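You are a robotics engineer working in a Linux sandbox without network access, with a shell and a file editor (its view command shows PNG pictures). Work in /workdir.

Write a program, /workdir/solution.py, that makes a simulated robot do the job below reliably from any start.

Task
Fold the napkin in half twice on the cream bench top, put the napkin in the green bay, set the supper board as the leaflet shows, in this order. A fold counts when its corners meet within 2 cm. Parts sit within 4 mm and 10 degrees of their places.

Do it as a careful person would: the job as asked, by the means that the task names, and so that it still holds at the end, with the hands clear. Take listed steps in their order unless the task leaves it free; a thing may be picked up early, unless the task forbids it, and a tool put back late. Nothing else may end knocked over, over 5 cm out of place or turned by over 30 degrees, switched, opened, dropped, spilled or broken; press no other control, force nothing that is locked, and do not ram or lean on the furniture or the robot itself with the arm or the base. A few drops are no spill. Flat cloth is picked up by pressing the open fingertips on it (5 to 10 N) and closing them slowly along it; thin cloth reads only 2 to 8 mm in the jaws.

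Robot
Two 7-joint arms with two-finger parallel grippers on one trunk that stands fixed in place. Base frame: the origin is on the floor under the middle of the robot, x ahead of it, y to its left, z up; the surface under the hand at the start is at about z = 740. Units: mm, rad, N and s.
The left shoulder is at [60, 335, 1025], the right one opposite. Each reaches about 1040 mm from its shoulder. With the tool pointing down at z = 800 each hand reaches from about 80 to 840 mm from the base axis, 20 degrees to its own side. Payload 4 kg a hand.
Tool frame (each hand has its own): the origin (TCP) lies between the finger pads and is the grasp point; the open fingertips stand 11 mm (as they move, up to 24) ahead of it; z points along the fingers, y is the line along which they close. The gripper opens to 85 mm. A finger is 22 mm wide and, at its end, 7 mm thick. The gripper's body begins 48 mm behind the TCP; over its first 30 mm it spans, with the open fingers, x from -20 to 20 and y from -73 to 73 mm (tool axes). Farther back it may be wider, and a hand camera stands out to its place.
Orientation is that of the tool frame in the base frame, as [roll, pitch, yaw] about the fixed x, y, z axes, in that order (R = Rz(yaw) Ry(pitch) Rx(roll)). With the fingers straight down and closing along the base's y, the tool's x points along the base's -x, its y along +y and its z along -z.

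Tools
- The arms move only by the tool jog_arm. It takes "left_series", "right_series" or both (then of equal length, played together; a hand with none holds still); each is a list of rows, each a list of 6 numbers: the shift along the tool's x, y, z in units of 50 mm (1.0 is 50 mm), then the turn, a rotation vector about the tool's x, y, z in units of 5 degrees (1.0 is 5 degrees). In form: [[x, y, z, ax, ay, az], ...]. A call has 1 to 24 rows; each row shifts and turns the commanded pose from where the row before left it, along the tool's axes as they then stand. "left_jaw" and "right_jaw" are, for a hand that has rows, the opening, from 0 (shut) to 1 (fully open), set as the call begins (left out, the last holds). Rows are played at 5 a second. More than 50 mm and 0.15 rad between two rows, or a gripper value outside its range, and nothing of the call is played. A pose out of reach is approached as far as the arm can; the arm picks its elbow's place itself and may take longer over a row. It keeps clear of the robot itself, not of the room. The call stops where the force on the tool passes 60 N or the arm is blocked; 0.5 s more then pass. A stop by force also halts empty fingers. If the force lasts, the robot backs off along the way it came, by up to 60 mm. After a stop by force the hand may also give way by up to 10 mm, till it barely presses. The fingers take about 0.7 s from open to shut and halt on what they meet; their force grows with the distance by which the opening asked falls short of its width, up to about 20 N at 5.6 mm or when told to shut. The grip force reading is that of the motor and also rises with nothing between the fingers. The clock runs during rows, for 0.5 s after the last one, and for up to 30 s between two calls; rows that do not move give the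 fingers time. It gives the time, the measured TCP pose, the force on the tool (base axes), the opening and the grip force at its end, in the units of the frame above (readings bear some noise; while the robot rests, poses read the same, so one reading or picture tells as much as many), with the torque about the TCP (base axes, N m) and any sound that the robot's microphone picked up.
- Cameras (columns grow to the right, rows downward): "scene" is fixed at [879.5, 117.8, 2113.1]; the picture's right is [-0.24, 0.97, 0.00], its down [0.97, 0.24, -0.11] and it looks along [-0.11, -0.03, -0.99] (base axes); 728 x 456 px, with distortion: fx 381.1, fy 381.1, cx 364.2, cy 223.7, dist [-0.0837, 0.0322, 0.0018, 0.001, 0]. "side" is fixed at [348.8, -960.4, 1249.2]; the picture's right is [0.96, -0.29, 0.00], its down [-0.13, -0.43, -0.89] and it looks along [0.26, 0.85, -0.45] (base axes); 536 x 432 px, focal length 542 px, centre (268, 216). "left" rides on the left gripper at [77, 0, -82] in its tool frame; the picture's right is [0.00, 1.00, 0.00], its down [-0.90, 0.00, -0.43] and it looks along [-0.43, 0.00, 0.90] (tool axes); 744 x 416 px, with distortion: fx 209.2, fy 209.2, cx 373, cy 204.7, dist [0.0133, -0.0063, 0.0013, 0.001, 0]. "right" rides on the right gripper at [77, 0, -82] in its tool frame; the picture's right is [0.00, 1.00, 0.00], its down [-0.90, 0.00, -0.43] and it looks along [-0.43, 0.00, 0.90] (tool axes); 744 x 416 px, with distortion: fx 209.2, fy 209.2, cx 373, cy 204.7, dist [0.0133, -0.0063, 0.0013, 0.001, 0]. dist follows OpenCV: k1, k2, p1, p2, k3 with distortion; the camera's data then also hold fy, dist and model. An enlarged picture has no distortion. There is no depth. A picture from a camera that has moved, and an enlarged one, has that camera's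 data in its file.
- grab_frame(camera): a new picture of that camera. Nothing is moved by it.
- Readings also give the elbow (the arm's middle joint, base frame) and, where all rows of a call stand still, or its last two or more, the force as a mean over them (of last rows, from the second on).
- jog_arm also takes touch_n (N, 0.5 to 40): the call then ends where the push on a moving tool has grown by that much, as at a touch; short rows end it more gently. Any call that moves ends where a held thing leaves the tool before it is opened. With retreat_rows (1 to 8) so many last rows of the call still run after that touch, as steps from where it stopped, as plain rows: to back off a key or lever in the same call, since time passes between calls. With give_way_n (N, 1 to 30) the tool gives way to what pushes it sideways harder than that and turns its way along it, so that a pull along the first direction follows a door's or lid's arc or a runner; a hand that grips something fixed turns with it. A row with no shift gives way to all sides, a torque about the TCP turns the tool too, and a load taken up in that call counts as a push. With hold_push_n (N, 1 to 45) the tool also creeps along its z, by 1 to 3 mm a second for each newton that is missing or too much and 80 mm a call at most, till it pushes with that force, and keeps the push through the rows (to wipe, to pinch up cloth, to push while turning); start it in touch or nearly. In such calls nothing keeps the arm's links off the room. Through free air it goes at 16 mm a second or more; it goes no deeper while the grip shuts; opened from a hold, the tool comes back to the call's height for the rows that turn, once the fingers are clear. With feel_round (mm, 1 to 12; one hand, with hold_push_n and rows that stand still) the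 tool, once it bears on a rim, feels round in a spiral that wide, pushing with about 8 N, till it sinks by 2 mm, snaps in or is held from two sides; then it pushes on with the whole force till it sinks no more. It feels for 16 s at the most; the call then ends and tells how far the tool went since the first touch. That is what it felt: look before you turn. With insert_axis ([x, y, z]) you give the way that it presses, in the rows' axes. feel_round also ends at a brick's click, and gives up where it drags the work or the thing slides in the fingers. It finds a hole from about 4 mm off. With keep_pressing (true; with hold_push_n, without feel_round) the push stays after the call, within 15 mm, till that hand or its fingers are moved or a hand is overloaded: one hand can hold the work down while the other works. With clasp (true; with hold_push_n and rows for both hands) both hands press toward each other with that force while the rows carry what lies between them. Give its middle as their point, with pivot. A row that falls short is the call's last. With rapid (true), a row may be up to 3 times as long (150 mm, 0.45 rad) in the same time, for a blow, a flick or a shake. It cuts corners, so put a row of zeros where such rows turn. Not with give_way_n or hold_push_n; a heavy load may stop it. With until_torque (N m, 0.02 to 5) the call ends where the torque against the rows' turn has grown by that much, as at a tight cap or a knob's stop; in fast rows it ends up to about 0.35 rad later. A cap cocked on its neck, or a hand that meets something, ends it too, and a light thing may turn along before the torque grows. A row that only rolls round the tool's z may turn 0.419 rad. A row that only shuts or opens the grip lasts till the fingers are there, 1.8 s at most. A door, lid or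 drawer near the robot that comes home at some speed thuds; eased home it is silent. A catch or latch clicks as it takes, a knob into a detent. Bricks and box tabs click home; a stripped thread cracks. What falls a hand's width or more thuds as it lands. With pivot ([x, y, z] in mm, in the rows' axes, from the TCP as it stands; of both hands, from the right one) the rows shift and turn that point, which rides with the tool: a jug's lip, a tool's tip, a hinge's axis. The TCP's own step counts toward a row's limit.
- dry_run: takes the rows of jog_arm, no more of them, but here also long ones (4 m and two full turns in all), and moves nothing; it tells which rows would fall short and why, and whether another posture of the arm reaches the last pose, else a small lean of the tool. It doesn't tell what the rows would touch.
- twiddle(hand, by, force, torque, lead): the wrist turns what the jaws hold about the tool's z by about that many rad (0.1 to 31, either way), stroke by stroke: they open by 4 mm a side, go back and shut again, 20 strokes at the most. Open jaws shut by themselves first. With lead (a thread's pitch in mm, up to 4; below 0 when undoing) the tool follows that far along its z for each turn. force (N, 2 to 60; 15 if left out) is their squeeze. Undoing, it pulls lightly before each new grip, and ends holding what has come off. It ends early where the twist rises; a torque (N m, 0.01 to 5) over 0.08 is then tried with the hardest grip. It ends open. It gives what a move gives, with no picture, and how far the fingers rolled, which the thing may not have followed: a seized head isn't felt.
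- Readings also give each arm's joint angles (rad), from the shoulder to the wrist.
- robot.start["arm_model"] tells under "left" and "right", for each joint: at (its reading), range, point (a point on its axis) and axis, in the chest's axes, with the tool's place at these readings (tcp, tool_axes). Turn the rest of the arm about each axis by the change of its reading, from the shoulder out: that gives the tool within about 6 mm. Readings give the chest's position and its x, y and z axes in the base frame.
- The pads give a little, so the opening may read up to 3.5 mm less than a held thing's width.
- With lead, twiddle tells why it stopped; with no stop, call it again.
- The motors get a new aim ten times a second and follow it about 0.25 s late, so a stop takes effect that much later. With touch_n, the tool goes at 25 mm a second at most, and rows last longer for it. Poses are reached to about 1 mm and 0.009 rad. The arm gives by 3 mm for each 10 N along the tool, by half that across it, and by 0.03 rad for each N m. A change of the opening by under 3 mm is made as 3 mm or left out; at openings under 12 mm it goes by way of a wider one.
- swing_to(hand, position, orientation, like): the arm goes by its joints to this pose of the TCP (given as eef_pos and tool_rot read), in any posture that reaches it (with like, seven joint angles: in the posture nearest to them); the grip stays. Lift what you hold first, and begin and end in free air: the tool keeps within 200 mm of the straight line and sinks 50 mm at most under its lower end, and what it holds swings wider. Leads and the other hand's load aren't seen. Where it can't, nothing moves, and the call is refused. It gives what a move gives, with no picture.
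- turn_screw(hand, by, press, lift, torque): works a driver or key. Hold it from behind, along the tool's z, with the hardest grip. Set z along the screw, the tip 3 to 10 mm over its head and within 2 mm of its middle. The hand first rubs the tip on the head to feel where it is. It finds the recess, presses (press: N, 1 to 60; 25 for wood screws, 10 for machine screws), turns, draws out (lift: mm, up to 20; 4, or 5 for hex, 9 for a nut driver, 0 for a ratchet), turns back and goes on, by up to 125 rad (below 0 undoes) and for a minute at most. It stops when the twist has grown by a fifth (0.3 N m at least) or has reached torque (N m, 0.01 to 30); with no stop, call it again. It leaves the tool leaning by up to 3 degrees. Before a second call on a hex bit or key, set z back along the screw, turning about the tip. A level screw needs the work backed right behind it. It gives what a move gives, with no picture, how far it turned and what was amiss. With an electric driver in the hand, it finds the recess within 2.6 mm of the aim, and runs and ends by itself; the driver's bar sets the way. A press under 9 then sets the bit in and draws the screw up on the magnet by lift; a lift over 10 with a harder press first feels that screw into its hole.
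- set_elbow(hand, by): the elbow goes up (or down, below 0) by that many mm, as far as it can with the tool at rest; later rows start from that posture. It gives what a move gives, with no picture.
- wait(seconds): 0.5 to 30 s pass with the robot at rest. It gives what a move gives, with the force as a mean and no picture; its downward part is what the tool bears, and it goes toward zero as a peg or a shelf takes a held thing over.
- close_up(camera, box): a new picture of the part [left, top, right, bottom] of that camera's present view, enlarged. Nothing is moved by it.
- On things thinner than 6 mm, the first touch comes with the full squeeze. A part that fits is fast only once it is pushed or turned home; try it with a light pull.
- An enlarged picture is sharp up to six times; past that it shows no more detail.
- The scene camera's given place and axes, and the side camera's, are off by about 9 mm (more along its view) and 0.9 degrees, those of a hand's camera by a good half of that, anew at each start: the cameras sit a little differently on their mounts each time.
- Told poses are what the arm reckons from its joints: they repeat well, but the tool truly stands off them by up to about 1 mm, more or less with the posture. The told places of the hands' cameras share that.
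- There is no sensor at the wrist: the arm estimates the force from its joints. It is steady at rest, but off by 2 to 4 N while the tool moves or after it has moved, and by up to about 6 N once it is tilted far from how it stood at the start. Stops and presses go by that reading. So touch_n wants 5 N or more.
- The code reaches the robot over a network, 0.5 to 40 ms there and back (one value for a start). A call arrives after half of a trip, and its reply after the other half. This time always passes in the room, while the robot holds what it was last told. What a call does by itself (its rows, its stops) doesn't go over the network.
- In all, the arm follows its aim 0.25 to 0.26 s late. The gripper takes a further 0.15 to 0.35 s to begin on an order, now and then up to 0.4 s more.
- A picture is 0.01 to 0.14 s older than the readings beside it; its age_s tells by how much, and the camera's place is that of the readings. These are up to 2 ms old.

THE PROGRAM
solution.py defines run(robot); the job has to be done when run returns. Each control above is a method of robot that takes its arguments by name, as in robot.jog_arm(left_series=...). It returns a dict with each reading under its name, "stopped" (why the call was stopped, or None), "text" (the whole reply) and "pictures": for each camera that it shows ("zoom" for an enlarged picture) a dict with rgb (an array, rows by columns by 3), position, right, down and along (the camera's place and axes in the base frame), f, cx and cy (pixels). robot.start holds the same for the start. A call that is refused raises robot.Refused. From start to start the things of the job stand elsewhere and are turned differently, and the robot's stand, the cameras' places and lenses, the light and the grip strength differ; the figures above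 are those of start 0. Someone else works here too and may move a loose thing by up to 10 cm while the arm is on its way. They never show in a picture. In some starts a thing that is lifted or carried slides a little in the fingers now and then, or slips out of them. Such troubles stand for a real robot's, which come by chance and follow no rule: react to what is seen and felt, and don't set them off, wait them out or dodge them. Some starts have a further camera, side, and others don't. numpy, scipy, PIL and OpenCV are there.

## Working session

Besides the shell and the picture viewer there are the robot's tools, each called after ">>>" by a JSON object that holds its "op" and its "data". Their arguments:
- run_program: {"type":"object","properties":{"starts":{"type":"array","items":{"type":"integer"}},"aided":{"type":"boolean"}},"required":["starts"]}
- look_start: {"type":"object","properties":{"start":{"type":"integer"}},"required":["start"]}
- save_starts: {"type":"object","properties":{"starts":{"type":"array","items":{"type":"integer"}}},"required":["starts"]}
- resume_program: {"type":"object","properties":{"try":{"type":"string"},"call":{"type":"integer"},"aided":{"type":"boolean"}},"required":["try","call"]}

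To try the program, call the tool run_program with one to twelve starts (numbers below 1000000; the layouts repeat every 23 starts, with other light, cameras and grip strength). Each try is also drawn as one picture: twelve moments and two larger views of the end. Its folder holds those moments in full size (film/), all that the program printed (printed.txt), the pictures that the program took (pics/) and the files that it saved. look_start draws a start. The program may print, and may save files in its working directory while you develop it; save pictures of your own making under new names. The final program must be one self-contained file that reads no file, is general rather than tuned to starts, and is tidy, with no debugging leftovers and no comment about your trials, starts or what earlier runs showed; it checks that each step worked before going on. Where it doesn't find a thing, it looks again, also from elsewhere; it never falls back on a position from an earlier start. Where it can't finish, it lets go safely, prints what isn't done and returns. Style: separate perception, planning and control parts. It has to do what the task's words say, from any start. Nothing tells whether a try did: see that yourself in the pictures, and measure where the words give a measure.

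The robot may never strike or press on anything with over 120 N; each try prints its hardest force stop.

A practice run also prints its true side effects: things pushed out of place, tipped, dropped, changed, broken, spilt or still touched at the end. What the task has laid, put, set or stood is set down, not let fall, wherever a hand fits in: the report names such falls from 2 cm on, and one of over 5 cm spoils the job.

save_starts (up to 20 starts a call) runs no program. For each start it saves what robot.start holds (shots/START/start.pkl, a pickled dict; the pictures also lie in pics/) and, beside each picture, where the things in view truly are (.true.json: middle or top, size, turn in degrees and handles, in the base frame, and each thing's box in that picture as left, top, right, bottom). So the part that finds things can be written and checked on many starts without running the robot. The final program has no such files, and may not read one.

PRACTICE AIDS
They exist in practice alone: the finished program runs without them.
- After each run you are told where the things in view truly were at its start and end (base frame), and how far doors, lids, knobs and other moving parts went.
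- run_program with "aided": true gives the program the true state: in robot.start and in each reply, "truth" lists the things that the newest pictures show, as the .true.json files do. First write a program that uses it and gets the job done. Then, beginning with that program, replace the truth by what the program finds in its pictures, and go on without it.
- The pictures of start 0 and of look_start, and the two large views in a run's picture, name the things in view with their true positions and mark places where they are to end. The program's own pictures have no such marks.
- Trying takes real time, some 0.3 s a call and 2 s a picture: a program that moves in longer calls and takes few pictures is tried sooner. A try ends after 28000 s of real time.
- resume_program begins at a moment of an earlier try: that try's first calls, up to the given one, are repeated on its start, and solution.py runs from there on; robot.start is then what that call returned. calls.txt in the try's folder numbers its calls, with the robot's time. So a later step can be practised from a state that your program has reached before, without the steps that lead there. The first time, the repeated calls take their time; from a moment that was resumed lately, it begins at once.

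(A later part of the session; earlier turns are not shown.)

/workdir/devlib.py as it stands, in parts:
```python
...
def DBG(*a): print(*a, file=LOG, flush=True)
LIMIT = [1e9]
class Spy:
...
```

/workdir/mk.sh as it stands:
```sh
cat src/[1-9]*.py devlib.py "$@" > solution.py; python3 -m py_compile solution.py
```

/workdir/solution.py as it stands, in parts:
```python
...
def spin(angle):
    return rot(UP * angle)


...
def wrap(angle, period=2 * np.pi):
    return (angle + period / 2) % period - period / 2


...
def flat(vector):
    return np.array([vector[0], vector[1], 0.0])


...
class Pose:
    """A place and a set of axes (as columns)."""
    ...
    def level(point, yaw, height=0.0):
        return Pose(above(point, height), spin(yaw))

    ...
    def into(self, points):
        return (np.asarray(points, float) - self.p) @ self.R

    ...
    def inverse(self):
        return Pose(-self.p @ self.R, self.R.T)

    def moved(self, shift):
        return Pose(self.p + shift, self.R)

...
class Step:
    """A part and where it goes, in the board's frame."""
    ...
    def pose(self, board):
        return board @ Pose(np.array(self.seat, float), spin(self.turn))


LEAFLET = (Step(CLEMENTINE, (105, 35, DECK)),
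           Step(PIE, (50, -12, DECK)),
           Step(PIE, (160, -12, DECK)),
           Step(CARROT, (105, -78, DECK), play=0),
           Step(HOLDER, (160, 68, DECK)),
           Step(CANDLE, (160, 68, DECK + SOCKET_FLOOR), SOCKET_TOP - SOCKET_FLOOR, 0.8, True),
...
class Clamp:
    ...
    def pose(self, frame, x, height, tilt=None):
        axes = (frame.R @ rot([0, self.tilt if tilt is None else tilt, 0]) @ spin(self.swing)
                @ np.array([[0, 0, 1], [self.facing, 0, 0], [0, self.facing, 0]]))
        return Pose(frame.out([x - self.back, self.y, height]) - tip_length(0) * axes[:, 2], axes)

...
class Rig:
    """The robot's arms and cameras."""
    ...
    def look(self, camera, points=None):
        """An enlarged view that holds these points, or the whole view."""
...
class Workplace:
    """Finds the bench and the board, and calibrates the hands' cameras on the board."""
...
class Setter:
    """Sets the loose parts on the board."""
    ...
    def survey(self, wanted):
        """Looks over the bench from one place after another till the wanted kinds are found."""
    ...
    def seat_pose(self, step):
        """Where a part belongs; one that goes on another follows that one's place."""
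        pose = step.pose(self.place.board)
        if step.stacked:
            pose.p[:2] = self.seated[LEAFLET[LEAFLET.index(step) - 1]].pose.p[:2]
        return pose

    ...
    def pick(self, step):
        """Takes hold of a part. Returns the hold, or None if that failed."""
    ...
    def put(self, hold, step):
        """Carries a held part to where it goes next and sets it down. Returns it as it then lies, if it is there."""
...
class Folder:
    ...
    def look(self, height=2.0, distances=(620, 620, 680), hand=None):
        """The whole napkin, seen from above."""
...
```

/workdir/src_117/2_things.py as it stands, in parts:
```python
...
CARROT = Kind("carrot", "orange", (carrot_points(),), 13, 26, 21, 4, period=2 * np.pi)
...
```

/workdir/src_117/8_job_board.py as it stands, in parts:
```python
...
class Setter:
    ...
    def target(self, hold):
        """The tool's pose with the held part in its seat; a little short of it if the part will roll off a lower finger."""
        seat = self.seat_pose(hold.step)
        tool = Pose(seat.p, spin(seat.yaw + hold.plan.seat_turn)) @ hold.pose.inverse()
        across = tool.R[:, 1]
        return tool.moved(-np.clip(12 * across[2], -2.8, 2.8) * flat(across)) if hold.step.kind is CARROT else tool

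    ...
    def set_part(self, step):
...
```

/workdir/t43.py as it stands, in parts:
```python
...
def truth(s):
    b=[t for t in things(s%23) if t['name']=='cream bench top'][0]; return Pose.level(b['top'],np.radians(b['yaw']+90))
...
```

```bash
cd /workdir && cat cl.sh; cat dev_carrot.py; cat dev_board.py; for d in runs/117_start360 runs/114_start286 runs/113_start263 runs/113_start268 runs/111_start245 runs/111_start240; do [ -d $d ] && { echo $d; awk '/approach carrot/{p=1} /approach candle holder/{p=0} p' $d/log.txt | grep -E "gap|seated|^carrot|held" | cut -c1-190; }; done; ls runs | grep -E "^11[1-8]" | sed 's/.*start//' | awk '{printf "%s:%d ", $1, $1%23}'
```

```text
for d in runs/$1_*; do echo "== $d"; grep -E 'TRUE|seated|gap|refit|pick failed' $d/log.txt | grep -v -E 'seated \[-?[0-9]{3}' | cut -c1-90 | sed 's/array//g; s/  */ /g; s/(3, 2) [0-9]* //; s/(0, 0) //; s/ roll.*//; s/\] \[[-0-9., ]*\]$/]/' | tr '\n' ';' | sed 's/TRUE/\nTRUE/g' | cut -c1-520; echo; done
def run(robot):
    rig = Rig(Spy(robot)); LIMIT[0] = 400
    try:
        place = Workplace(rig); setter = Setter(place); setter.survey([step.kind for step in LEAFLET])
        step = LEAFLET[3]
        for k in range(4):
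            setter.set_part(step)
            rig.look(place.near)
            b, c = Spy.me.truth['green bay'], Spy.me.truth['carrot']
            B = Pose.level(b['top'], np.radians(b['yaw']))
            DBG('TRUE', B.into(c['centre'])[:2] - [205, -78], c['yaw'] - b['yaw'], b['top'], 'roll', np.degrees(np.arcsin(rig.pose('left').R[2, 1])), np.degrees(np.arcsin(rig.pose('right').R[2, 1])))
            if k < 3:
                part = setter.seated.pop(step); setter.add_loose(part)
                old = Setter.next_stop
                Setter.next_stop = lambda s, st, p: Step(st.kind, tuple(s.place.board.into(s.free_spot.p)), play=0, turn=s.free_spot.yaw - s.place.board.yaw)
                hold = setter.pick(step) or setter.pick(step)
                if not hold: break
                setter.carry(hold); setter.lower(hold); seen = rig.pose(hold.plan.hand) @ hold.pose
                setter.let_go(hold.plan.hand, CARROT); setter.add_loose(Part(CARROT, Pose.level(seen.p, seen.yaw), 2.0))
                Setter.next_stop = old
    except Failure as e:
        print(e); DBG(e)
def run(robot):
    rig = Rig(Spy(robot))
    try:
        place = Workplace(rig)
        Setter(place).set_board()
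    except Failure as e:
        print(e)
    rig.rest(*HANDS)
runs/117_start360
  held 20.4 [-0.3 -0.1  0.2] 0.0 0.87 0.87 ('true', array([-0.2,  0.1, -0.4]))
  held 20.4 [ 0.5  0.2 -0.6] -0.0 0.85 0.85 ('true', array([-0.8, -0. , -0. ]))
  held 20.4 [ 0.7  0.  -0.4] -0.0 0.9 0.9 ('true', array([-0.6, -0.1, -0.2]))
  gap (0, 0) -5.5 [-0.6 -0.8  5.4] [-0.7, -0.6, -4.6]
carrot 660.7 True
  seated [-0.1 -3.6  0. ] 2 0.82
  held 19.9 [-1.4  0.3  0.7] 0.0 0.9 0.9 ('true', array([-1.2,  0.4, -0.4]))
  held 19.9 [-2.   0.3  1.1] 0.0 0.92 0.82 ('true', array([-0.5,  0.3, -0.7]))
  held 19.9 [-2.   0.1  1.4] 0.0 0.92 0.83 ('true', array([-0.3,  0.1, -0.1]))
  gap (0, 0) 0.2 [0.5 0.3 0.7] [1.1, -1.8, -2.4]
carrot 695.8 True
  seated [-348.4   78.8  -12. ] -85 0.77
  held 20.8 [-0.1 -0.1 -0.1] 0.0 0.92 0.92 ('true', array([ 0.1, -0.4, -0.9]))
  held 20.4 [ 0.7 -0.2 -0.4] -0.0 0.85 0.88 ('true', array([-0.3,  0.3, -0.6]))
  held 20.4 [ 0.5  0.3 -0.3] -0.0 0.85 0.88 ('true', array([-0.3,  0.4, -0.5]))
  gap (0, 0) -5.4 [ 0.6 -0.6  5.7] [-0.8, 0.5, -4.5]
carrot 731.2 True
  seated [ 0.  -4.2  0. ] 1 0.75
  held 20.4 [-0.7 -0.2  0.5] 0.0 0.83 0.87 ('true', array([-0.2,  0.1, -0.3]))
  held 20.4 [-1.8  0.2  0.9] 0.0 0.92 0.82 ('true', array([-0.6, -0.3, -0.7]))
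  held 20.4 [-1.9  0.1  0.7] 0.0 0.87 0.77 ('true', array([-0.5,  0. , -0.5]))
  gap (0, 0) -1.3 [0.4 0.4 2.1] [0.5, -1.1, 2.1]
carrot 765.9 True
  seated [-348.4   79.8  -12. ] -85 0.8
  held 20.4 [ 0.2 -0.2  0.4] 0.0 0.95 0.93 ('true', array([ 0.2, -0.2, -0.5]))
  held 20.4 [ 0.9 -0.2 -0.3] 0.0 0.85 0.85 ('true', array([ 0.2, -0.1, -0.3]))
  held 20.4 [ 0.7 -0.1 -0.6] -0.0 0.83 0.88 ('true', array([ 0.1, -0.7, -0.8]))
  gap (0, 0) -5.2 [-0.5  0.4  5.5] [-1.4, 0.2, -3.9]
carrot 800.4 True
  seated [ 0.8 -3.4  0. ] 2 0.85
runs/114_start286
  held 20.9 [ 0.  -0.1  0.1] -0.0 0.88 0.9 ('true', array([-0. ,  1. , -0.3]))
  held 20.9 [ 0.4  0.3 -0.7] -0.0 0.93 0.93 ('true', array([-0.3,  0.8, -1.4]))
  held 20.9 [ 0.4  0.3 -0.8] 0.0 0.9 0.9 ('true', array([-0.2,  1.1, -1.6]))
  gap (0, 0) -3.7 [-0.   0.6  2.8] [-0.9, -1.6, -0.2]
carrot 620.7 True
  seated [ 1.4 -3.5  0. ] 2 0.92
  held 20.9 [-0.4  0.4  0. ] -0.0 0.9 0.87 ('true', array([-1.2,  1.3, -1.2]))
  held 20.9 [-0.6  0.3  0.4] 0.0 0.9 0.87 ('true', array([-0.4,  0.6, -0.1]))
  held 20.9 [-0.1  0.3  0.6] 0.0 0.92 0.87 ('true', array([-0.5,  1.1,  0.8]))
  gap (0, 0) -0.3 [-0.8 -0.7  0.2] [-1.0, -0.4, 0.9]
carrot 654.1 True
  seated [-360.8  183.7  -12. ] -94 0.9
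  held 20.4 [0.1 0.3 0.4] 0.0 0.87 0.85 ('true', array([-0. ,  0.8, -0.4]))
  held 20.4 [ 0.5  0.7 -0.1] 0.0 0.9 0.88 ('true', array([-0.5,  0.7, -0.7]))
  held 20.4 [ 0.6  0.5 -0.2] 0.0 0.88 0.87 ('true', array([-0.2,  0.5, -0.9]))
  gap (0, 0) -4.9 [ 0.  -0.5  4.5] [-0.4, -0.8, 0.5]
carrot 686.6 True
  seated [0.7 1.  0. ] 0 0.9
runs/113_start268
  held 20.7 [-0.3 -0.2  0. ] -0.0 0.9 0.9 ('true', array([ 0.3, -0.4, -0.4]))
  held 20.7 [ 0.7 -0.3 -0.6] -0.0 0.87 0.88 ('true', array([-0.2, -1.5, -0.3]))
  held 20.7 [ 1.   0.1 -0.7] 0.0 0.87 0.83 ('true', array([ 0.3, -1. , -0.7]))
  gap (0, 0) -5.1 [-0.2 -0.7  4.8] [1.7, 0.1, -0.5]
carrot 659.6 True
  seated [ 0.  -3.6  0. ] 2 0.85
  held 20.4 [ 0.  -0.1  0.4] 0.0 0.85 0.83 ('true', array([ 0.4, -0.6, -0.3]))
  held 20.4 [-1.8  0.   0.8] -0.0 0.87 0.82 ('true', array([ 1.2, -0.3, -0.2]))
  held 20.4 [-1.8  0.   1. ] -0.0 0.87 0.82 ('true', array([1.1, 0.6, 0.1]))
  gap (0, 0) -1.0 [-0.5  0.5  1.3] [-0.1, -0.4, -0.2]
carrot 692.8 True
  seated [-349.4   81.4  -12. ] -86 0.77
  held 20.4 [-0.3 -0.1 -0. ] -0.0 0.87 0.87 ('true', array([ 1.1, -0.5, -0.6]))
  held 20.4 [ 0.7  0.  -0.9] -0.0 0.88 0.87 ('true', array([ 0.1, -0.5, -0.3]))
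  held 20.4 [ 1.  -0.5 -1.1] -0.0 0.88 0.87 ('true', array([-0.3, -1.1, -0.8]))
  gap (0, 0) -5.0 [-0.   0.4  5.1] [-0.3, -0.4, -1.2]
carrot 726.4 True
  seated [ 0.6 -3.2  0. ] 3 0.75
208:1 210:3 211:4 212:5 217:10 220:13 226:19 227:20 231:1 235:5 249:19 250:20 207:0 208:1 212:5 220:13 227:20 249:19 250:20 51:5 255:2 259:6 260:7 261:8 262:9 264:11 265:12 267:14 268:15 269:16 270:17 271:18 276:0 277:1 279:3 280:4 281:5 286:10 289:13 295:19 296:20 297:21 298:22 300:1 297:21 277:1 297:21 300:1 322:0 323:1 325:3 327:5 329:7 332:10 335:13 341:19 342:20 345:0 346:1 350:5 356:11 360:15 364:19 365:20 366:21 369:1 388:20 389:21 392:1 124:9 125:10 126:11 127:12 128:13 129:14 130:15 131:16 132:17 133:18 134:19 135:20 
```

```bash
cd /workdir && cat > e119.py <<'EOF'
EXTRA = [0.0]
def target(self, hold):
    seat = self.seat_pose(hold.step)
    tool = Pose(seat.p, spin(seat.yaw + hold.plan.seat_turn)) @ hold.pose.inverse()
    across = tool.R[:, 1]
    lim = 2.8 + EXTRA[0] * (hold.step in LEAFLET)
    return tool.moved(-np.clip(12 * across[2] * lim / 2.8, -lim, lim) * flat(across))
Setter.target = target

def run(robot):
    rig = Rig(Spy(robot)); LIMIT[0] = 480
    try:
        place = Workplace(rig); setter = Setter(place); setter.survey([step.kind for step in LEAFLET])
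        step = LEAFLET[3]
        extras = [2.0, 3.2, 1.0, 2.0, 0.0]
        for k, extra in enumerate(extras):
            EXTRA[0] = extra
            hold = setter.pick(step) or setter.pick(step)
            if not hold: break
            hand = hold.plan.hand
            tool = setter.target(hold)
            aim = step.pose(place.board).into((tool @ hold.pose).p)
            part = setter.put(hold, step)
            rig.look(hand)
            b, c = Spy.me.truth['green bay'], Spy.me.truth['carrot']
            B = Pose.level(b['top'], np.radians(b['yaw']))
            DBG('RES', extra, 'aim', aim[:2], 'true', B.into(c['centre'])[:2] - [205, -78], 'yaw', round(np.degrees(wrap(np.radians(c['yaw'] - b['yaw']))), 1),
                'seen', part and step.pose(place.board).into(part.pose.p)[:2], 'roll', round(np.degrees(np.arcsin(tool.R[2, 1]))), 'seat' if hold.step is step else 'bench')
            if k < len(extras) - 1:
                old = Setter.next_stop
                Setter.next_stop = lambda s, st, p: Step(st.kind, tuple(s.place.board.into(s.free_spot.p)), play=0, turn=s.free_spot.yaw - s.place.board.yaw)
                hold = setter.pick(step) or setter.pick(step)
                if not hold: break
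                setter.put(hold, step)
                Setter.next_stop = old
    except Failure as e:
        print(e); DBG(e)
EOF
sh mk.sh e119.py; python3 -c "
for s in (406,429,452,475,498,401,424,447,415,438,411,434): print(s, s%23, end='; ')"
```

```text
406 15; 429 15; 452 15; 475 15; 498 15; 401 10; 424 10; 447 10; 415 1; 438 1; 411 20; 434 20; 
```

>>> {"op": "run_program", "data": {"starts": [406,429,452,475,498,401,424,447,415,411], "aided": true}}

```text
start 406: the program ran to its end; ended at 134 s after 109 calls; force stops 0; side effects: none; picture: runs/119_start406/film.png
truly, at the start (base frame, mm): napkin middle [678.0, 380.0, 755.0], its own corners [[689.0, 426.0, 741.0], [766.0, 390.0, 741.0], [739.0, 265.0, 741.0], [550.0, 437.0, 741.0]], 35% lying open; cream bench top top [840.0, 130.0, 740.0], turned -90.0 degrees; green bay top [739.0, -119.0, 752.0], turned 85.0 degrees; milk bottle middle [865.0, -383.0, 786.0], turned -39.0 degrees; candle holder middle [581.0, 87.0, 757.0], turned -80.0 degrees; clementine middle [540.0, -89.0, 760.0], turned -168.0 degrees; mince pie middle [696.0, -371.0, 751.0], turned 137.0 degrees; mince pie middle [575.0, -176.0, 751.0], turned -79.0 degrees; candle middle [511.0, -29.0, 766.0], turned -147.0 degrees; candle ring middle [562.0, 232.0, 744.0], turned -71.0 degrees; carrot middle [727.0, -264.0, 749.0], turned 0.0 degrees; candle rest middle [555.0, -290.0, 748.0], turned -90.0 degrees; supper board middle [748.0, -19.0, 753.0], turned 85.0 degrees
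truly, at the end (base frame, mm): napkin middle [678.0, 380.0, 755.0], its own corners [[689.0, 426.0, 741.0], [766.0, 390.0, 741.0], [739.0, 265.0, 741.0], [550.0, 437.0, 741.0]], 35% lying open; cream bench top top [840.0, 130.0, 740.0], turned -90.0 degrees; green bay top [739.0, -119.0, 752.0], turned 85.0 degrees; milk bottle middle [865.0, -383.0, 786.0], turned -39.0 degrees; candle holder middle [581.0, 87.0, 757.0], turned -80.0 degrees; clementine middle [540.0, -89.0, 760.0], turned -168.0 degrees; mince pie middle [696.0, -371.0, 751.0], turned 137.0 degrees; mince pie middle [575.0, -176.0, 751.0], turned -79.0 degrees; candle middle [511.0, -29.0, 766.0], turned -147.0 degrees; candle ring middle [562.0, 232.0, 744.0], turned -71.0 degrees; carrot middle [834.0, 79.0, 762.0], turned 86.0 degrees; supper board middle [748.0, -19.0, 753.0], turned 85.0 degrees; leaflet middle [991.0, -79.0, 873.0], turned -89.0 degrees

start 429: the program ran to its end; ended at 148 s after 126 calls; force stops 0; side effects: none; picture: runs/119_start429/film.png
truly, at the start (base frame, mm): napkin middle [678.0, 380.0, 755.0], its own corners [[689.0, 426.0, 741.0], [766.0, 390.0, 741.0], [739.0, 265.0, 741.0], [550.0, 437.0, 741.0]], 35% lying open; cream bench top top [840.0, 130.0, 740.0], turned -90.0 degrees; green bay top [739.0, -119.0, 752.0], turned 85.0 degrees; milk bottle middle [865.0, -383.0, 786.0], turned -39.0 degrees; candle holder middle [581.0, 87.0, 757.0], turned -80.0 degrees; clementine middle [540.0, -89.0, 760.0], turned -168.0 degrees; mince pie middle [696.0, -371.0, 751.0], turned 137.0 degrees; mince pie middle [575.0, -176.0, 751.0], turned -79.0 degrees; candle middle [511.0, -29.0, 766.0], turned -147.0 degrees; candle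 ring middle [562.0, 232.0, 744.0], turned -71.0 degrees; carrot middle [727.0, -264.0, 749.0], turned 0.0 degrees; candle rest middle [555.0, -290.0, 748.0], turned -90.0 degrees; supper board middle [748.0, -19.0, 753.0], turned 85.0 degrees
truly, at the end (base frame, mm): napkin middle [678.0, 380.0, 755.0], its own corners [[689.0, 426.0, 741.0], [766.0, 390.0, 741.0], [739.0, 265.0, 741.0], [550.0, 437.0, 741.0]], 35% lying open; cream bench top top [840.0, 130.0, 740.0], turned -90.0 degrees; green bay top [739.0, -119.0, 752.0], turned 85.0 degrees; milk bottle middle [865.0, -383.0, 786.0], turned -39.0 degrees; candle holder middle [581.0, 87.0, 757.0], turned -80.0 degrees; clementine middle [540.0, -89.0, 760.0], turned -168.0 degrees; mince pie middle [696.0, -371.0, 751.0], turned 137.0 degrees; mince pie middle [575.0, -176.0, 751.0], turned -79.0 degrees; candle middle [511.0, -29.0, 766.0], turned -147.0 degrees; candle ring middle [562.0, 232.0, 744.0], turned -71.0 degrees; carrot middle [834.0, 80.0, 762.0], turned 86.0 degrees; supper board middle [748.0, -19.0, 753.0], turned 85.0 degrees; leaflet middle [991.0, -79.0, 873.0], turned -89.0 degrees

start 452: the program ran to its end; ended at 132 s after 107 calls; force stops 0; side effects: none; picture: runs/119_start452/film.png
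truly, at the start (base frame, mm): napkin middle [678.0, 380.0, 755.0], its own corners [[689.0, 426.0, 741.0], [766.0, 390.0, 741.0], [739.0, 265.0, 741.0], [550.0, 437.0, 741.0]], 35% lying open; cream bench top top [840.0, 130.0, 740.0], turned -90.0 degrees; green bay top [739.0, -119.0, 752.0], turned 85.0 degrees; milk bottle middle [865.0, -383.0, 786.0], turned -39.0 degrees; candle holder middle [581.0, 87.0, 757.0], turned -80.0 degrees; clementine middle [540.0, -89.0, 760.0], turned -168.0 degrees; mince pie middle [696.0, -371.0, 751.0], turned 137.0 degrees; mince pie middle [575.0, -176.0, 751.0], turned -79.0 degrees; candle middle [511.0, -29.0, 766.0], turned -147.0 degrees; candle ring middle [562.0, 232.0, 744.0], turned -71.0 degrees; carrot middle [727.0, -264.0, 749.0], turned 0.0 degrees; candle rest middle [555.0, -290.0, 748.0], turned -90.0 degrees; supper board middle [748.0, -19.0, 753.0], turned 85.0 degrees
truly, at the end (base frame, mm): napkin middle [678.0, 380.0, 755.0], its own corners [[689.0, 426.0, 741.0], [766.0, 390.0, 741.0], [739.0, 265.0, 741.0], [550.0, 437.0, 741.0]], 35% lying open; cream bench top top [840.0, 130.0, 740.0], turned -90.0 degrees; green bay top [739.0, -119.0, 752.0], turned 85.0 degrees; milk bottle middle [865.0, -383.0, 786.0], turned -39.0 degrees; candle holder middle [581.0, 87.0, 757.0], turned -80.0 degrees; clementine middle [540.0, -89.0, 760.0], turned -168.0 degrees; mince pie middle [696.0, -371.0, 751.0], turned 137.0 degrees; mince pie middle [575.0, -176.0, 751.0], turned -79.0 degrees; candle middle [511.0, -29.0, 766.0], turned -147.0 degrees; candle ring middle [562.0, 232.0, 744.0], turned -71.0 degrees; carrot middle [834.0, 79.0, 762.0], turned 85.0 degrees; supper board middle [748.0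, -19.0, 753.0], turned 85.0 degrees; leaflet middle [991.0, -79.0, 873.0], turned -89.0 degrees

start 475: the program ran to its end; ended at 134 s after 108 calls; force stops 0; side effects: none; picture: runs/119_start475/film.png
truly, at the start (base frame, mm): napkin middle [678.0, 380.0, 755.0], its own corners [[689.0, 426.0, 741.0], [766.0, 390.0, 741.0], [739.0, 265.0, 741.0], [550.0, 437.0, 741.0]], 35% lying open; cream bench top top [840.0, 130.0, 740.0], turned -90.0 degrees; green bay top [739.0, -119.0, 752.0], turned 85.0 degrees; milk bottle middle [865.0, -383.0, 786.0], turned -39.0 degrees; candle holder middle [581.0, 87.0, 757.0], turned -80.0 degrees; clementine middle [540.0, -89.0, 760.0], turned -168.0 degrees; mince pie middle [696.0, -371.0, 751.0], turned 137.0 degrees; mince pie middle [575.0, -176.0, 751.0], turned -79.0 degrees; candle middle [511.0, -29.0, 766.0], turned -147.0 degrees; candle ring middle [562.0, 232.0, 744.0], turned -71.0 degrees; carrot middle [727.0, -264.0, 749.0], turned 0.0 degrees; candle rest middle [555.0, -290.0, 748.0], turned -90.0 degrees; supper board middle [748.0, -19.0, 753.0], turned 85.0 degrees
truly, at the end (base frame, mm): napkin middle [678.0, 380.0, 755.0], its own corners [[689.0, 426.0, 741.0], [766.0, 390.0, 741.0], [739.0, 265.0, 741.0], [550.0, 437.0, 741.0]], 35% lying open; cream bench top top [840.0, 130.0, 740.0], turned -90.0 degrees; green bay top [739.0, -119.0, 752.0], turned 85.0 degrees; milk bottle middle [865.0, -383.0, 786.0], turned -39.0 degrees; candle holder middle [581.0, 87.0, 757.0], turned -80.0 degrees; clementine middle [540.0, -89.0, 760.0], turned -168.0 degrees; mince pie middle [696.0, -371.0, 751.0], turned 137.0 degrees; mince pie middle [575.0, -176.0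, 751.0], turned -79.0 degrees; candle middle [511.0, -29.0, 766.0], turned -147.0 degrees; candle ring middle [562.0, 232.0, 744.0], turned -71.0 degrees; carrot middle [834.0, 80.0, 762.0], turned 86.0 degrees; supper board middle [748.0, -19.0, 753.0], turned 85.0 degrees; leaflet middle [991.0, -79.0, 873.0], turned -89.0 degrees

start 498: the program ran to its end; ended at 134 s after 108 calls; force stops 0; side effects: none; picture: runs/119_start498/film.png
truly, at the start (base frame, mm): napkin middle [678.0, 380.0, 755.0], its own corners [[689.0, 426.0, 741.0], [766.0, 390.0, 741.0], [739.0, 265.0, 741.0], [550.0, 437.0, 741.0]], 35% lying open; cream bench top top [840.0, 130.0, 740.0], turned -90.0 degrees; green bay top [739.0, -119.0, 752.0], turned 85.0 degrees; milk bottle middle [865.0, -383.0, 786.0], turned -39.0 degrees; candle holder middle [581.0, 87.0, 757.0], turned -80.0 degrees; clementine middle [540.0, -89.0, 760.0], turned -168.0 degrees; mince pie middle [696.0, -371.0, 751.0], turned 137.0 degrees; mince pie middle [575.0, -176.0, 751.0], turned -79.0 degrees; candle middle [511.0, -29.0, 766.0], turned -147.0 degrees; candle ring middle [562.0, 232.0, 744.0], turned -71.0 degrees; carrot middle [727.0, -264.0, 749.0], turned 0.0 degrees; candle rest middle [555.0, -290.0, 748.0], turned -90.0 degrees; supper board middle [748.0, -19.0, 753.0], turned 85.0 degrees
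truly, at the end (base frame, mm): napkin middle [678.0, 380.0, 755.0], its own corners [[689.0, 426.0, 741.0], [766.0, 390.0, 741.0], [739.0, 265.0, 741.0], [550.0, 437.0, 741.0]], 35% lying open; cream bench top top [840.0, 130.0, 740.0], turned -90.0 degrees; green bay top [739.0, -119.0, 752.0], turned 85.0 degrees; milk bottle middle [865.0, -383.0, 786.0], turned -39.0 degrees; candle holder middle [581.0, 87.0, 757.0], turned -80.0 degrees; clementine middle [540.0, -89.0, 760.0], turned -168.0 degrees; mince pie middle [696.0, -371.0, 751.0], turned 137.0 degrees; mince pie middle [575.0, -176.0, 751.0], turned -79.0 degrees; candle middle [511.0, -29.0, 766.0], turned -147.0 degrees; candle ring middle [562.0, 232.0, 744.0], turned -71.0 degrees; carrot middle [832.0, 79.0, 762.0], turned 86.0 degrees; supper board middle [748.0, -19.0, 753.0], turned 85.0 degrees; leaflet middle [991.0, -79.0, 873.0], turned -89.0 degrees

start 401: the program ran to its end; ended at 360 s after 365 calls; force stops 0; side effects: none; picture: runs/119_start401/film.png
truly, at the start (base frame, mm): napkin middle [674.0, 239.0, 755.0], its own corners [[711.0, 274.0, 741.0], [757.0, 208.0, 752.0], [683.0, 139.0, 741.0], [564.0, 319.0, 741.0]], 35% lying open; cream bench top top [840.0, 30.0, 740.0], turned -90.0 degrees; green bay top [762.0, -252.0, 752.0], turned 93.0 degrees; milk bottle middle [644.0, -483.0, 786.0], turned -134.0 degrees; candle holder middle [562.0, -15.0, 757.0], turned -120.0 degrees; clementine middle [575.0, -113.0, 760.0], turned -84.0 degrees; mince pie middle [586.0, -213.0, 751.0], turned -72.0 degrees; mince pie middle [574.0, -307.0, 751.0], turned -66.0 degrees; candle middle [839.0, -455.0, 766.0], turned 6.0 degrees; candle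 ring middle [534.0, 66.0, 744.0], turned 114.0 degrees; carrot middle [667.0, -416.0, 749.0], turned -1.0 degrees; candle rest middle [555.0, -390.0, 748.0], turned -90.0 degrees; supper board middle [756.0, -152.0, 753.0], turned 93.0 degrees
truly, at the end (base frame, mm): napkin middle [674.0, 239.0, 755.0], its own corners [[711.0, 274.0, 741.0], [757.0, 208.0, 752.0], [683.0, 139.0, 741.0], [564.0, 319.0, 741.0]], 35% lying open; cream bench top top [840.0, 30.0, 740.0], turned -90.0 degrees; green bay top [770.0, -249.0, 752.0], turned 92.0 degrees; milk bottle middle [577.0, -524.0, 786.0], turned -129.0 degrees; candle holder middle [562.0, -15.0, 757.0], turned -120.0 degrees; clementine middle [575.0, -113.0, 760.0], turned -84.0 degrees; mince pie middle [586.0, -213.0, 751.0], turned -72.0 degrees; mince pie middle [574.0, -307.0, 751.0], turned -66.0 degrees; candle middle [839.0, -455.0, 766.0], turned 6.0 degrees; candle ring middle [534.0, 66.0, 744.0], turned 114.0 degrees; carrot middle [843.0, -43.0, 762.0], turned 91.0 degrees; supper board middle [767.0, -149.0, 753.0], turned 92.0 degrees; leaflet middle [1036.0, -187.0, 873.0], turned -92.0 degrees

start 424: the program ran to its end; ended at 124 s after 105 calls; force stops 0; side effects: none; picture: runs/119_start424/film.png
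truly, at the start (base frame, mm): napkin middle [674.0, 239.0, 755.0], its own corners [[711.0, 274.0, 741.0], [757.0, 208.0, 752.0], [683.0, 139.0, 741.0], [564.0, 319.0, 741.0]], 35% lying open; cream bench top top [840.0, 30.0, 740.0], turned -90.0 degrees; green bay top [762.0, -252.0, 752.0], turned 93.0 degrees; milk bottle middle [644.0, -483.0, 786.0], turned -134.0 degrees; candle holder middle [562.0, -15.0, 757.0], turned -120.0 degrees; clementine middle [575.0, -113.0, 760.0], turned -84.0 degrees; mince pie middle [586.0, -213.0, 751.0], turned -72.0 degrees; mince pie middle [574.0, -307.0, 751.0], turned -66.0 degrees; candle middle [839.0, -455.0, 766.0], turned 6.0 degrees; candle ring middle [534.0, 66.0, 744.0], turned 114.0 degrees; carrot middle [667.0, -416.0, 749.0], turned -1.0 degrees; candle rest middle [555.0, -390.0, 748.0], turned -90.0 degrees; supper board middle [756.0, -152.0, 753.0], turned 93.0 degrees
truly, at the end (base frame, mm): napkin middle [674.0, 239.0, 755.0], its own corners [[711.0, 274.0, 741.0], [757.0, 208.0, 752.0], [683.0, 139.0, 741.0], [564.0, 319.0, 741.0]], 35% lying open; cream bench top top [840.0, 30.0, 740.0], turned -90.0 degrees; green bay top [762.0, -252.0, 752.0], turned 93.0 degrees; milk bottle middle [644.0, -483.0, 786.0], turned -134.0 degrees; candle holder middle [562.0, -15.0, 757.0], turned -120.0 degrees; clementine middle [575.0, -113.0, 760.0], turned -84.0 degrees; mince pie middle [586.0, -213.0, 751.0], turned -72.0 degrees; mince pie middle [574.0, -307.0, 751.0], turned -66.0 degrees; candle middle [839.0, -455.0, 766.0], turned 6.0 degrees; candle ring middle [534.0, 66.0, 744.0], turned 114.0 degrees; carrot middle [827.0, -42.0, 761.0], turned 95.0 degrees; supper board middle [756.0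, -152.0, 753.0], turned 93.0 degrees; leaflet middle [1036.0, -187.0, 873.0], turned -92.0 degrees; candle rest middle [555.0, -390.0, 748.0], turned -90.0 degrees

start 447: the program ran to its end; ended at 128 s after 106 calls; force stops 0; side effects: none; picture: runs/119_start447/film.png
truly, at the start (base frame, mm): napkin middle [674.0, 239.0, 755.0], its own corners [[711.0, 274.0, 741.0], [757.0, 208.0, 752.0], [683.0, 139.0, 741.0], [564.0, 319.0, 741.0]], 35% lying open; cream bench top top [840.0, 30.0, 740.0], turned -90.0 degrees; green bay top [762.0, -252.0, 752.0], turned 93.0 degrees; milk bottle middle [644.0, -483.0, 786.0], turned -134.0 degrees; candle holder middle [562.0, -15.0, 757.0], turned -120.0 degrees; clementine middle [575.0, -113.0, 760.0], turned -84.0 degrees; mince pie middle [586.0, -213.0, 751.0], turned -72.0 degrees; mince pie middle [574.0, -307.0, 751.0], turned -66.0 degrees; candle middle [839.0, -455.0, 766.0], turned 6.0 degrees; candle ring middle [534.0, 66.0, 744.0], turned 114.0 degrees; carrot middle [667.0, -416.0, 749.0], turned -1.0 degrees; candle rest middle [555.0, -390.0, 748.0], turned -90.0 degrees; supper board middle [756.0, -152.0, 753.0], turned 93.0 degrees
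truly, at the end (base frame, mm): napkin middle [674.0, 239.0, 755.0], its own corners [[711.0, 274.0, 741.0], [757.0, 208.0, 752.0], [683.0, 139.0, 741.0], [564.0, 319.0, 741.0]], 35% lying open; cream bench top top [840.0, 30.0, 740.0], turned -90.0 degrees; green bay top [762.0, -252.0, 752.0], turned 93.0 degrees; milk bottle middle [644.0, -483.0, 786.0], turned -134.0 degrees; candle holder middle [562.0, -15.0, 757.0], turned -120.0 degrees; clementine middle [575.0, -113.0, 760.0], turned -84.0 degrees; mince pie middle [586.0, -213.0, 751.0], turned -72.0 degrees; mince pie middle [574.0, -307.0, 751.0], turned -66.0 degrees; candle middle [839.0, -455.0, 766.0], turned 6.0 degrees; candle ring middle [534.0, 66.0, 744.0], turned 114.0 degrees; carrot middle [830.0, -44.0, 762.0], turned 96.0 degrees; supper board middle [756.0, -152.0, 753.0], turned 93.0 degrees; leaflet middle [1036.0, -187.0, 873.0], turned -92.0 degrees; candle rest middle [555.0, -390.0, 748.0], turned -90.0 degrees

start 415: the program ran to its end; ended at 322 s after 346 calls; force stops 0; side effects: none; picture: runs/119_start415/film.png
truly, at the start (base frame, mm): napkin middle [280.0, 704.0, 754.0], its own corners [[283.0, 758.0, 741.0], [367.0, 730.0, 750.0], [384.0, 621.0, 742.0], [143.0, 700.0, 741.0]], 36% lying open; cream bench top top [573.0, 615.0, 740.0], turned -45.0 degrees; green bay top [545.0, 488.0, 752.0], turned -45.0 degrees; milk bottle middle [797.0, 117.0, 786.0], turned 117.0 degrees; candle holder middle [438.0, 373.0, 757.0], turned 46.0 degrees; clementine middle [485.0, 300.0, 760.0], turned -23.0 degrees; mince pie middle [543.0, 239.0, 751.0], turned -53.0 degrees; mince pie middle [587.0, 159.0, 751.0], turned 54.0 degrees; candle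 middle [658.0, 185.0, 766.0], turned 51.0 degrees; candle ring middle [358.0, 395.0, 744.0], turned 169.0 degrees; carrot middle [764.0, 202.0, 749.0], turned 40.0 degrees; supper board middle [615.0, 417.0, 753.0], turned -45.0 degrees; leaflet middle [821.0, 586.0, 873.0], turned -53.0 degrees; candle rest middle [668.0, 117.0, 748.0], turned -45.0 degrees
truly, at the end (base frame, mm): napkin middle [280.0, 704.0, 754.0], its own corners [[283.0, 758.0, 741.0], [367.0, 730.0, 750.0], [384.0, 621.0, 742.0], [143.0, 700.0, 741.0]], 36% lying open; cream bench top top [573.0, 615.0, 740.0], turned -45.0 degrees; green bay top [544.0, 486.0, 752.0], turned -46.0 degrees; milk bottle middle [797.0, 117.0, 786.0], turned 117.0 degrees; candle holder middle [438.0, 373.0, 757.0], turned 46.0 degrees; clementine middle [485.0, 300.0, 760.0], turned -23.0 degrees; mince pie middle [543.0, 239.0, 751.0], turned -53.0 degrees; mince pie middle [587.0, 159.0, 751.0], turned 54.0 degrees; candle middle [658.0, 185.0, 766.0], turned 51.0 degrees; candle ring middle [358.0, 395.0, 744.0], turned 169.0 degrees; carrot middle [631.0, 286.0, 762.0], turned -45.0 degrees; supper board middle [614.0, 415.0, 753.0], turned -46.0 degrees; candle rest middle [668.0, 117.0, 748.0], turned -45.0 degrees; leaflet middle [821.0, 586.0, 873.0], turned -53.0 degrees

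start 411: the program ran to its end; ended at 347 s after 355 calls; force stops 0; side effects: none; picture: runs/119_start411/film.png
truly, at the start (base frame, mm): napkin middle [271.0, 755.0, 755.0], its own corners [[267.0, 787.0, 741.0], [343.0, 790.0, 741.0], [351.0, 726.0, 741.0], [133.0, 715.0, 741.0]], 34% lying open; cream bench top top [537.0, 651.0, 740.0], turned -45.0 degrees; green bay top [509.0, 523.0, 752.0], turned -45.0 degrees; milk bottle middle [853.0, 280.0, 786.0], turned -74.0 degrees; candle holder middle [394.0, 418.0, 757.0], turned -51.0 degrees; clementine middle [457.0, 304.0, 760.0], turned -57.0 degrees; mince pie middle [800.0, 138.0, 751.0], turned -145.0 degrees; mince pie middle [539.0, 239.0, 751.0], turned -28.0 degrees; candle middle [716.0, 117.0, 766.0], turned 134.0 degrees; candle ring middle [382.0, 347.0, 744.0], turned -43.0 degrees; carrot middle [766.0, 202.0, 749.0], turned 48.0 degrees; supper board middle [580.0, 453.0, 753.0], turned -45.0 degrees; candle rest middle [633.0, 152.0, 748.0], turned -45.0 degrees
truly, at the end (base frame, mm): napkin middle [271.0, 755.0, 755.0], its own corners [[267.0, 787.0, 741.0], [343.0, 790.0, 741.0], [351.0, 726.0, 741.0], [133.0, 715.0, 741.0]], 34% lying open; cream bench top top [537.0, 651.0, 740.0], turned -45.0 degrees; green bay top [509.0, 523.0, 752.0], turned -45.0 degrees; milk bottle middle [853.0, 280.0, 786.0], turned -74.0 degrees; candle holder middle [394.0, 418.0, 757.0], turned -51.0 degrees; clementine middle [457.0, 304.0, 760.0], turned -57.0 degrees; mince pie middle [800.0, 138.0, 751.0], turned -145.0 degrees; mince pie middle [539.0, 239.0, 751.0], turned -28.0 degrees; candle middle [716.0, 117.0, 766.0], turned 134.0 degrees; candle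 ring middle [382.0, 347.0, 744.0], turned -43.0 degrees; carrot middle [598.0, 323.0, 761.0], turned -45.0 degrees; supper board middle [580.0, 453.0, 753.0], turned -45.0 degrees; candle rest middle [633.0, 152.0, 748.0], turned -45.0 degrees; leaflet middle [850.0, 573.0, 873.0], turned -46.0 degrees
```

```bash
cd /workdir && for d in runs/119_*; do echo "== $d $(( ${d##*start} % 23 ))"; grep -E "^RES|pick failed|lost|could not|not found|out of reach" $d/log.txt | cut -c1-170; done; tail -12 runs/119_start406/log.txt | cut -c1-200
```

```text
== runs/119_start401 10
RES 2.0 aim [0.  4.5] true [1.4 3.1] yaw 1.0 seen [0.5 1.6] roll 20 seat
  lost 11.6 [803.8 -72.2 779.8]
RES 3.2 aim [0.  5.6] true [-48.5  44.8] yaw -23.0 seen None roll 20 seat
RES 1.0 aim [0.  3.6] true [-0.8 -0.8] yaw 1.0 seen [ 0.1 -0.4] roll 20 seat
RES 2.0 aim [0.  4.5] true [1.5 1.7] yaw 0.0 seen [1.4 1.8] roll 20 seat
RES 0.0 aim [0.  2.6] true [-1.7 -2.1] yaw -1.0 seen [-1.1 -1.2] roll 20 seat
== runs/119_start406 15
RES 2.0 aim [0.  4.5] true [0.5 0.6] yaw 1.0 seen [0.1 0.7] roll 20 seat
  pick failed [-0.1  0.3  0. ] 33.2 [-0.1  0.1  5. ]
  pick failed [ 0.1 -0.1  0. ] 33.7 [-0.5  0.4  4.4]
== runs/119_start411 20
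RES 2.0 aim [0.  0.1] true [-0.6  0.9] yaw 0.0 seen [-0.5  0.3] roll 0 seat
RES 3.2 aim [ 0. -0.] true [0.8 0.9] yaw 0.0 seen [0.1 0.5] roll 0 seat
RES 1.0 aim [-0. -0.] true [-0.6  0.9] yaw 0.0 seen [-0.4  0.3] roll 0 seat
RES 2.0 aim [0. 0.] true [-1.4  0.2] yaw 0.0 seen [-1.1 -0.2] roll 0 seat
RES 0.0 aim [-0.  0.] true [-0.6 -0.5] yaw 0.0 seen [-0.8 -0.5] roll 0 seat
== runs/119_start415 1
RES 2.0 aim [0.  3.6] true [-0.6 -0.5] yaw 0.0 seen [-0.9 -0.2] roll 10 seat
RES 3.2 aim [-0.   4.4] true [-0.6 -0.5] yaw 1.0 seen [-0.5  0. ] roll 10 seat
  lost 11.5 [682.8 255.6 769.7]
RES 1.0 aim [147.4  31.7] true [144.3  35.6] yaw 85.0 seen [144.9  35.1] roll 10 bench
RES 2.0 aim [-0.   3.4] true [-0.6 -0.5] yaw 0.0 seen [0.5 1. ] roll 10 seat
RES 0.0 aim [-0.  1.] true [-0.7  1.7] yaw 1.0 seen [-1.5 -0.5] roll 5 seat
== runs/119_start424 10
RES 2.0 aim [-0.   4.5] true [1.3 2.1] yaw 2.0 seen [1.  1.1] roll 20 seat
  pick failed [ 0.2 -0.4  0. ] 33.1 [ 0.4 -0.5  4.7]
  pick failed [ 0.1 -0.2  0. ] 33.1 [ 0.  -0.1  4.2]
== runs/119_start429 15
  pick failed [ 0.2 -0.   0. ] 33.1 [-0.7  0.   4. ]
RES 2.0 aim [-0.   4.5] true [1.5 0.7] yaw 1.0 seen [1.  1.2] roll 20 seat
  pick failed [-0.2  0.1  0. ] 32.8 [ 0.1 -0.4  6. ]
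  pick failed [-0.4  0.1  0. ] 32.8 [-0.   0.5  6.3]
== runs/119_start447 10
RES 2.0 aim [0.  4.5] true [-0.8 -0.8] yaw 3.0 seen [-1.6 -2.2] roll 20 seat
  pick failed [0.1 0.1 0. ] 33.5 [ 0.  -0.1  4.3]
  pick failed [ 0.2 -0.3  0. ] 33.2 [ 0.2 -0.4  4.3]
== runs/119_start452 15
RES 2.0 aim [0.  4.5] true [0.5 0.6] yaw 0.0 seen [-0.1  0.8] roll 20 seat
  pick failed [0.1 0.4 0. ] 33.1 [-0.4  0.3  6.4]
  pick failed [ 0.1 -0.   0. ] 32.8 [-0.4  0.7  6.4]
== runs/119_start475 15
RES 2.0 aim [0.  4.5] true [1.5 0.7] yaw 1.0 seen [0.4 1. ] roll 20 seat
  pick failed [-0.2  0.3  0. ] 32.8 [-0.6 -0.2  6.1]
  pick failed [-0.5 -0.1  0. ] 32.8 [ 0.5 -0.5  6.1]
== runs/119_start498 15
RES 2.0 aim [-0.   4.5] true [0.4 2.6] yaw 1.0 seen [-0.3  2.2] roll 20 seat
  pick failed [-0.1 -0.2  0. ] 32.8 [0.1 0.  6.4]
  pick failed [ 0.2 -0.3  0. ] 32.8 [ 0.4 -0.4  6.5]
  lift [38, 46, 46, 46, 45, 45, 45, 45, 36, 38, 40, 33, 30]
  held 20.1 [ 2.3  0.4 -1. ] 0.0 0.78 0.88 ('true', array([ 0.3,  1. , -0.6]))
  held 20.1 [ 2.1  0.4 -1. ] -0.0 0.77 0.85 ('true', array([-0.1,  1.7, -0.5]))
  refit (3, 2) 223 [-0.1  0.5  0. ]
  gap (0, 0) -2.0 [ 0.9 -0.8  1.5] [2.2, 1.1, 2.0]
  refit (3, 2) 279 [0.1 0.1 0. ]
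carrot 98.5 True
RES 2.0 aim [0.  4.5] true [0.5 0.6] yaw 1.0 seen [0.1 0.7] roll 20 seat
  approach carrot right (array([-0.3, -0.3,  0. ]), 0.78)
  pick failed [-0.1  0.3  0. ] 33.2 [-0.1  0.1  5. ]
  approach carrot right (array([0.1, 0.4, 0. ]), 0.77)
  pick failed [ 0.1 -0.1  0. ] 33.7 [-0.5  0.4  4.4]
```

```bash
cd /workdir && for d in runs/111_* runs/113_* runs/114_* runs/117_*; do s=${d##*start}; echo "$((s%23)) $s $(awk '/approach carrot/{p=1} /approach candle holder/{p=0} p' $d/log.txt | grep -E "gap|seated" | grep -v -E 'seated \[ *-?[0-9]{2,3}\.' | sed -E 's/ *gap \(0, 0\) ([-0-9.]+) .*/d\1/; s/ *seated \[ *([-0-9.]+) +([-0-9.]+) .*/(\1,\2)/' | tr '\n' ' ')"; done | sort -n | awk '{k=$1; $1=""; a[k]=a[k] " |" $0} END{for(i=0;i<23;i++) print i, a[i]}'
```

```text
0  | 276 d-2.5 (-0.6,-0.5) | 345 d-1.7 (0.1,0.5)
1  | 208 d-2.7 (1.4,1.8) | 231 d2.3 d-3.3 (0.9,0.4) | 277 | 300 | 346 d-3.0 (-0.6,-0.1) | 369 d-2.7 (1.7,0.5) | 392 d-2.9 (0.9,2.4)
2  | 255 d-1.4 (0.7,-0.2)
3  | 210 d-1.9 (-0.1,-0.) | 279 d-2.7 (0.7,-0.3)
4  | 211 d-2.9 (0.,0.1) | 280 d-2.6 (0.5,-0.9)
5  | 212 d-0.9 (-0.3,-0.4) | 235 d-1.1 (0.1,-0.5) | 281 d0.2 (0.7,-0.6) | 350 d-0.9 (-0.2,0.3)
6  | 259 d-1.2 (-0.6,-1.)
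7  | 260 d-1.3 (-0.2,-0.2)
8  | 261 d-1.1 (0.9,-0.3)
9  | 262 d-1.4 (-0.4,-0.5)
10  | 217 d-5.0 (-1.,-1.6) | 286 d-3.7 (1.4,-3.5) d-0.3 d-4.9 (0.7,1.)
11  | 264 d-1.2 (-0.5,0.1) | 356 d-1.6 (1.2,0.1)
12  | 265 d-1.1 (0.5,0.2)
13  | 220 | 289 d-1.9 (-0.5,-0.5)
14  | 267 d-1.5 (-1.1,-0.8)
15  | 268 d-5.1 (0.,-3.6) d-1.0 d-5.0 (0.6,-3.2) | 360 d-5.5 (-0.1,-3.6) d0.2 d-5.4 (0.,-4.2) d-1.3 d-5.2 (0.8,-3.4)
16  | 269 d-0.9 (-0.3,-0.2)
17  | 270 d-1.3 (-0.2,-0.6)
18  | 271 d-0.2 (0.,-1.2)
19  | 226 d-1.4 (-1.3,-0.8) | 249 | 295 d-1.0 (0.2,0.2) | 364 d-1.4 (-0.2,-1.)
20  | 227 | 250 d-2.0 (-0.5,-2.1) | 296 d-2.5 (0.7,0.7) | 365 d-1.6 (-0.1,-0.7) | 388 d-2.0 (0.3,0.8)
21  | 297 | 366 d-11.9 (-1.5,0.1) | 389 d-2.6 (1.,0.2)
22  | 298 d-2.0 (0.3,-0.8)
```

```bash
cd /workdir && sed -i 's/np.clip(12 \* across\[2\], -2.8, 2.8)/np.clip(12 * across[2], -4.2, 4.2)/' src/8_job_board.py && grep -n "4.2, 4.2" src/8_job_board.py && cat > e120.py <<'EOF'
def run(robot):
    rig = Rig(Spy(robot)); LIMIT[0] = 480
    try:
        place = Workplace(rig); setter = Setter(place); setter.survey([step.kind for step in LEAFLET])
        put = Setter.put
        def logged(self, hold, step):
            tool = self.target(hold)
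            aim = step.pose(place.board).into((tool @ hold.pose).p)
            part = put(self, hold, step)
            if step.kind is CARROT:
                rig.look(hold.plan.hand)
                b, c = Spy.me.truth['green bay'], Spy.me.truth['carrot']
                B = Pose.level(b['top'], np.radians(b['yaw']))
                DBG('RES', 'aim', aim[:2], 'true', B.into(c['centre'])[:2] - [205, -78], 'yaw', round(np.degrees(wrap(np.radians(c['yaw'] - b['yaw']))), 1),
                    'seen', part and step.pose(place.board).into(part.pose.p)[:2], 'roll', round(np.degrees(np.arcsin(tool.R[2, 1]))), 'seat' if hold.step is step else 'bench')
            return part
        Setter.put = logged
        for step in LEAFLET[:4]:
            setter.set_part(step)
    except Failure as e:
        print(e); DBG(e)
EOF
sh mk.sh e120.py; python3 -c "
for s in (521,544,567,590,613,636,470,493,516,539,562,585): print(s, s%23, end='; ')"
```

```text
280:        return tool.moved(-np.clip(12 * across[2], -4.2, 4.2) * flat(across)) if hold.step.kind is CARROT else tool
521 15; 544 15; 567 15; 590 15; 613 15; 636 15; 470 10; 493 10; 516 10; 539 10; 562 10; 585 10; 
```

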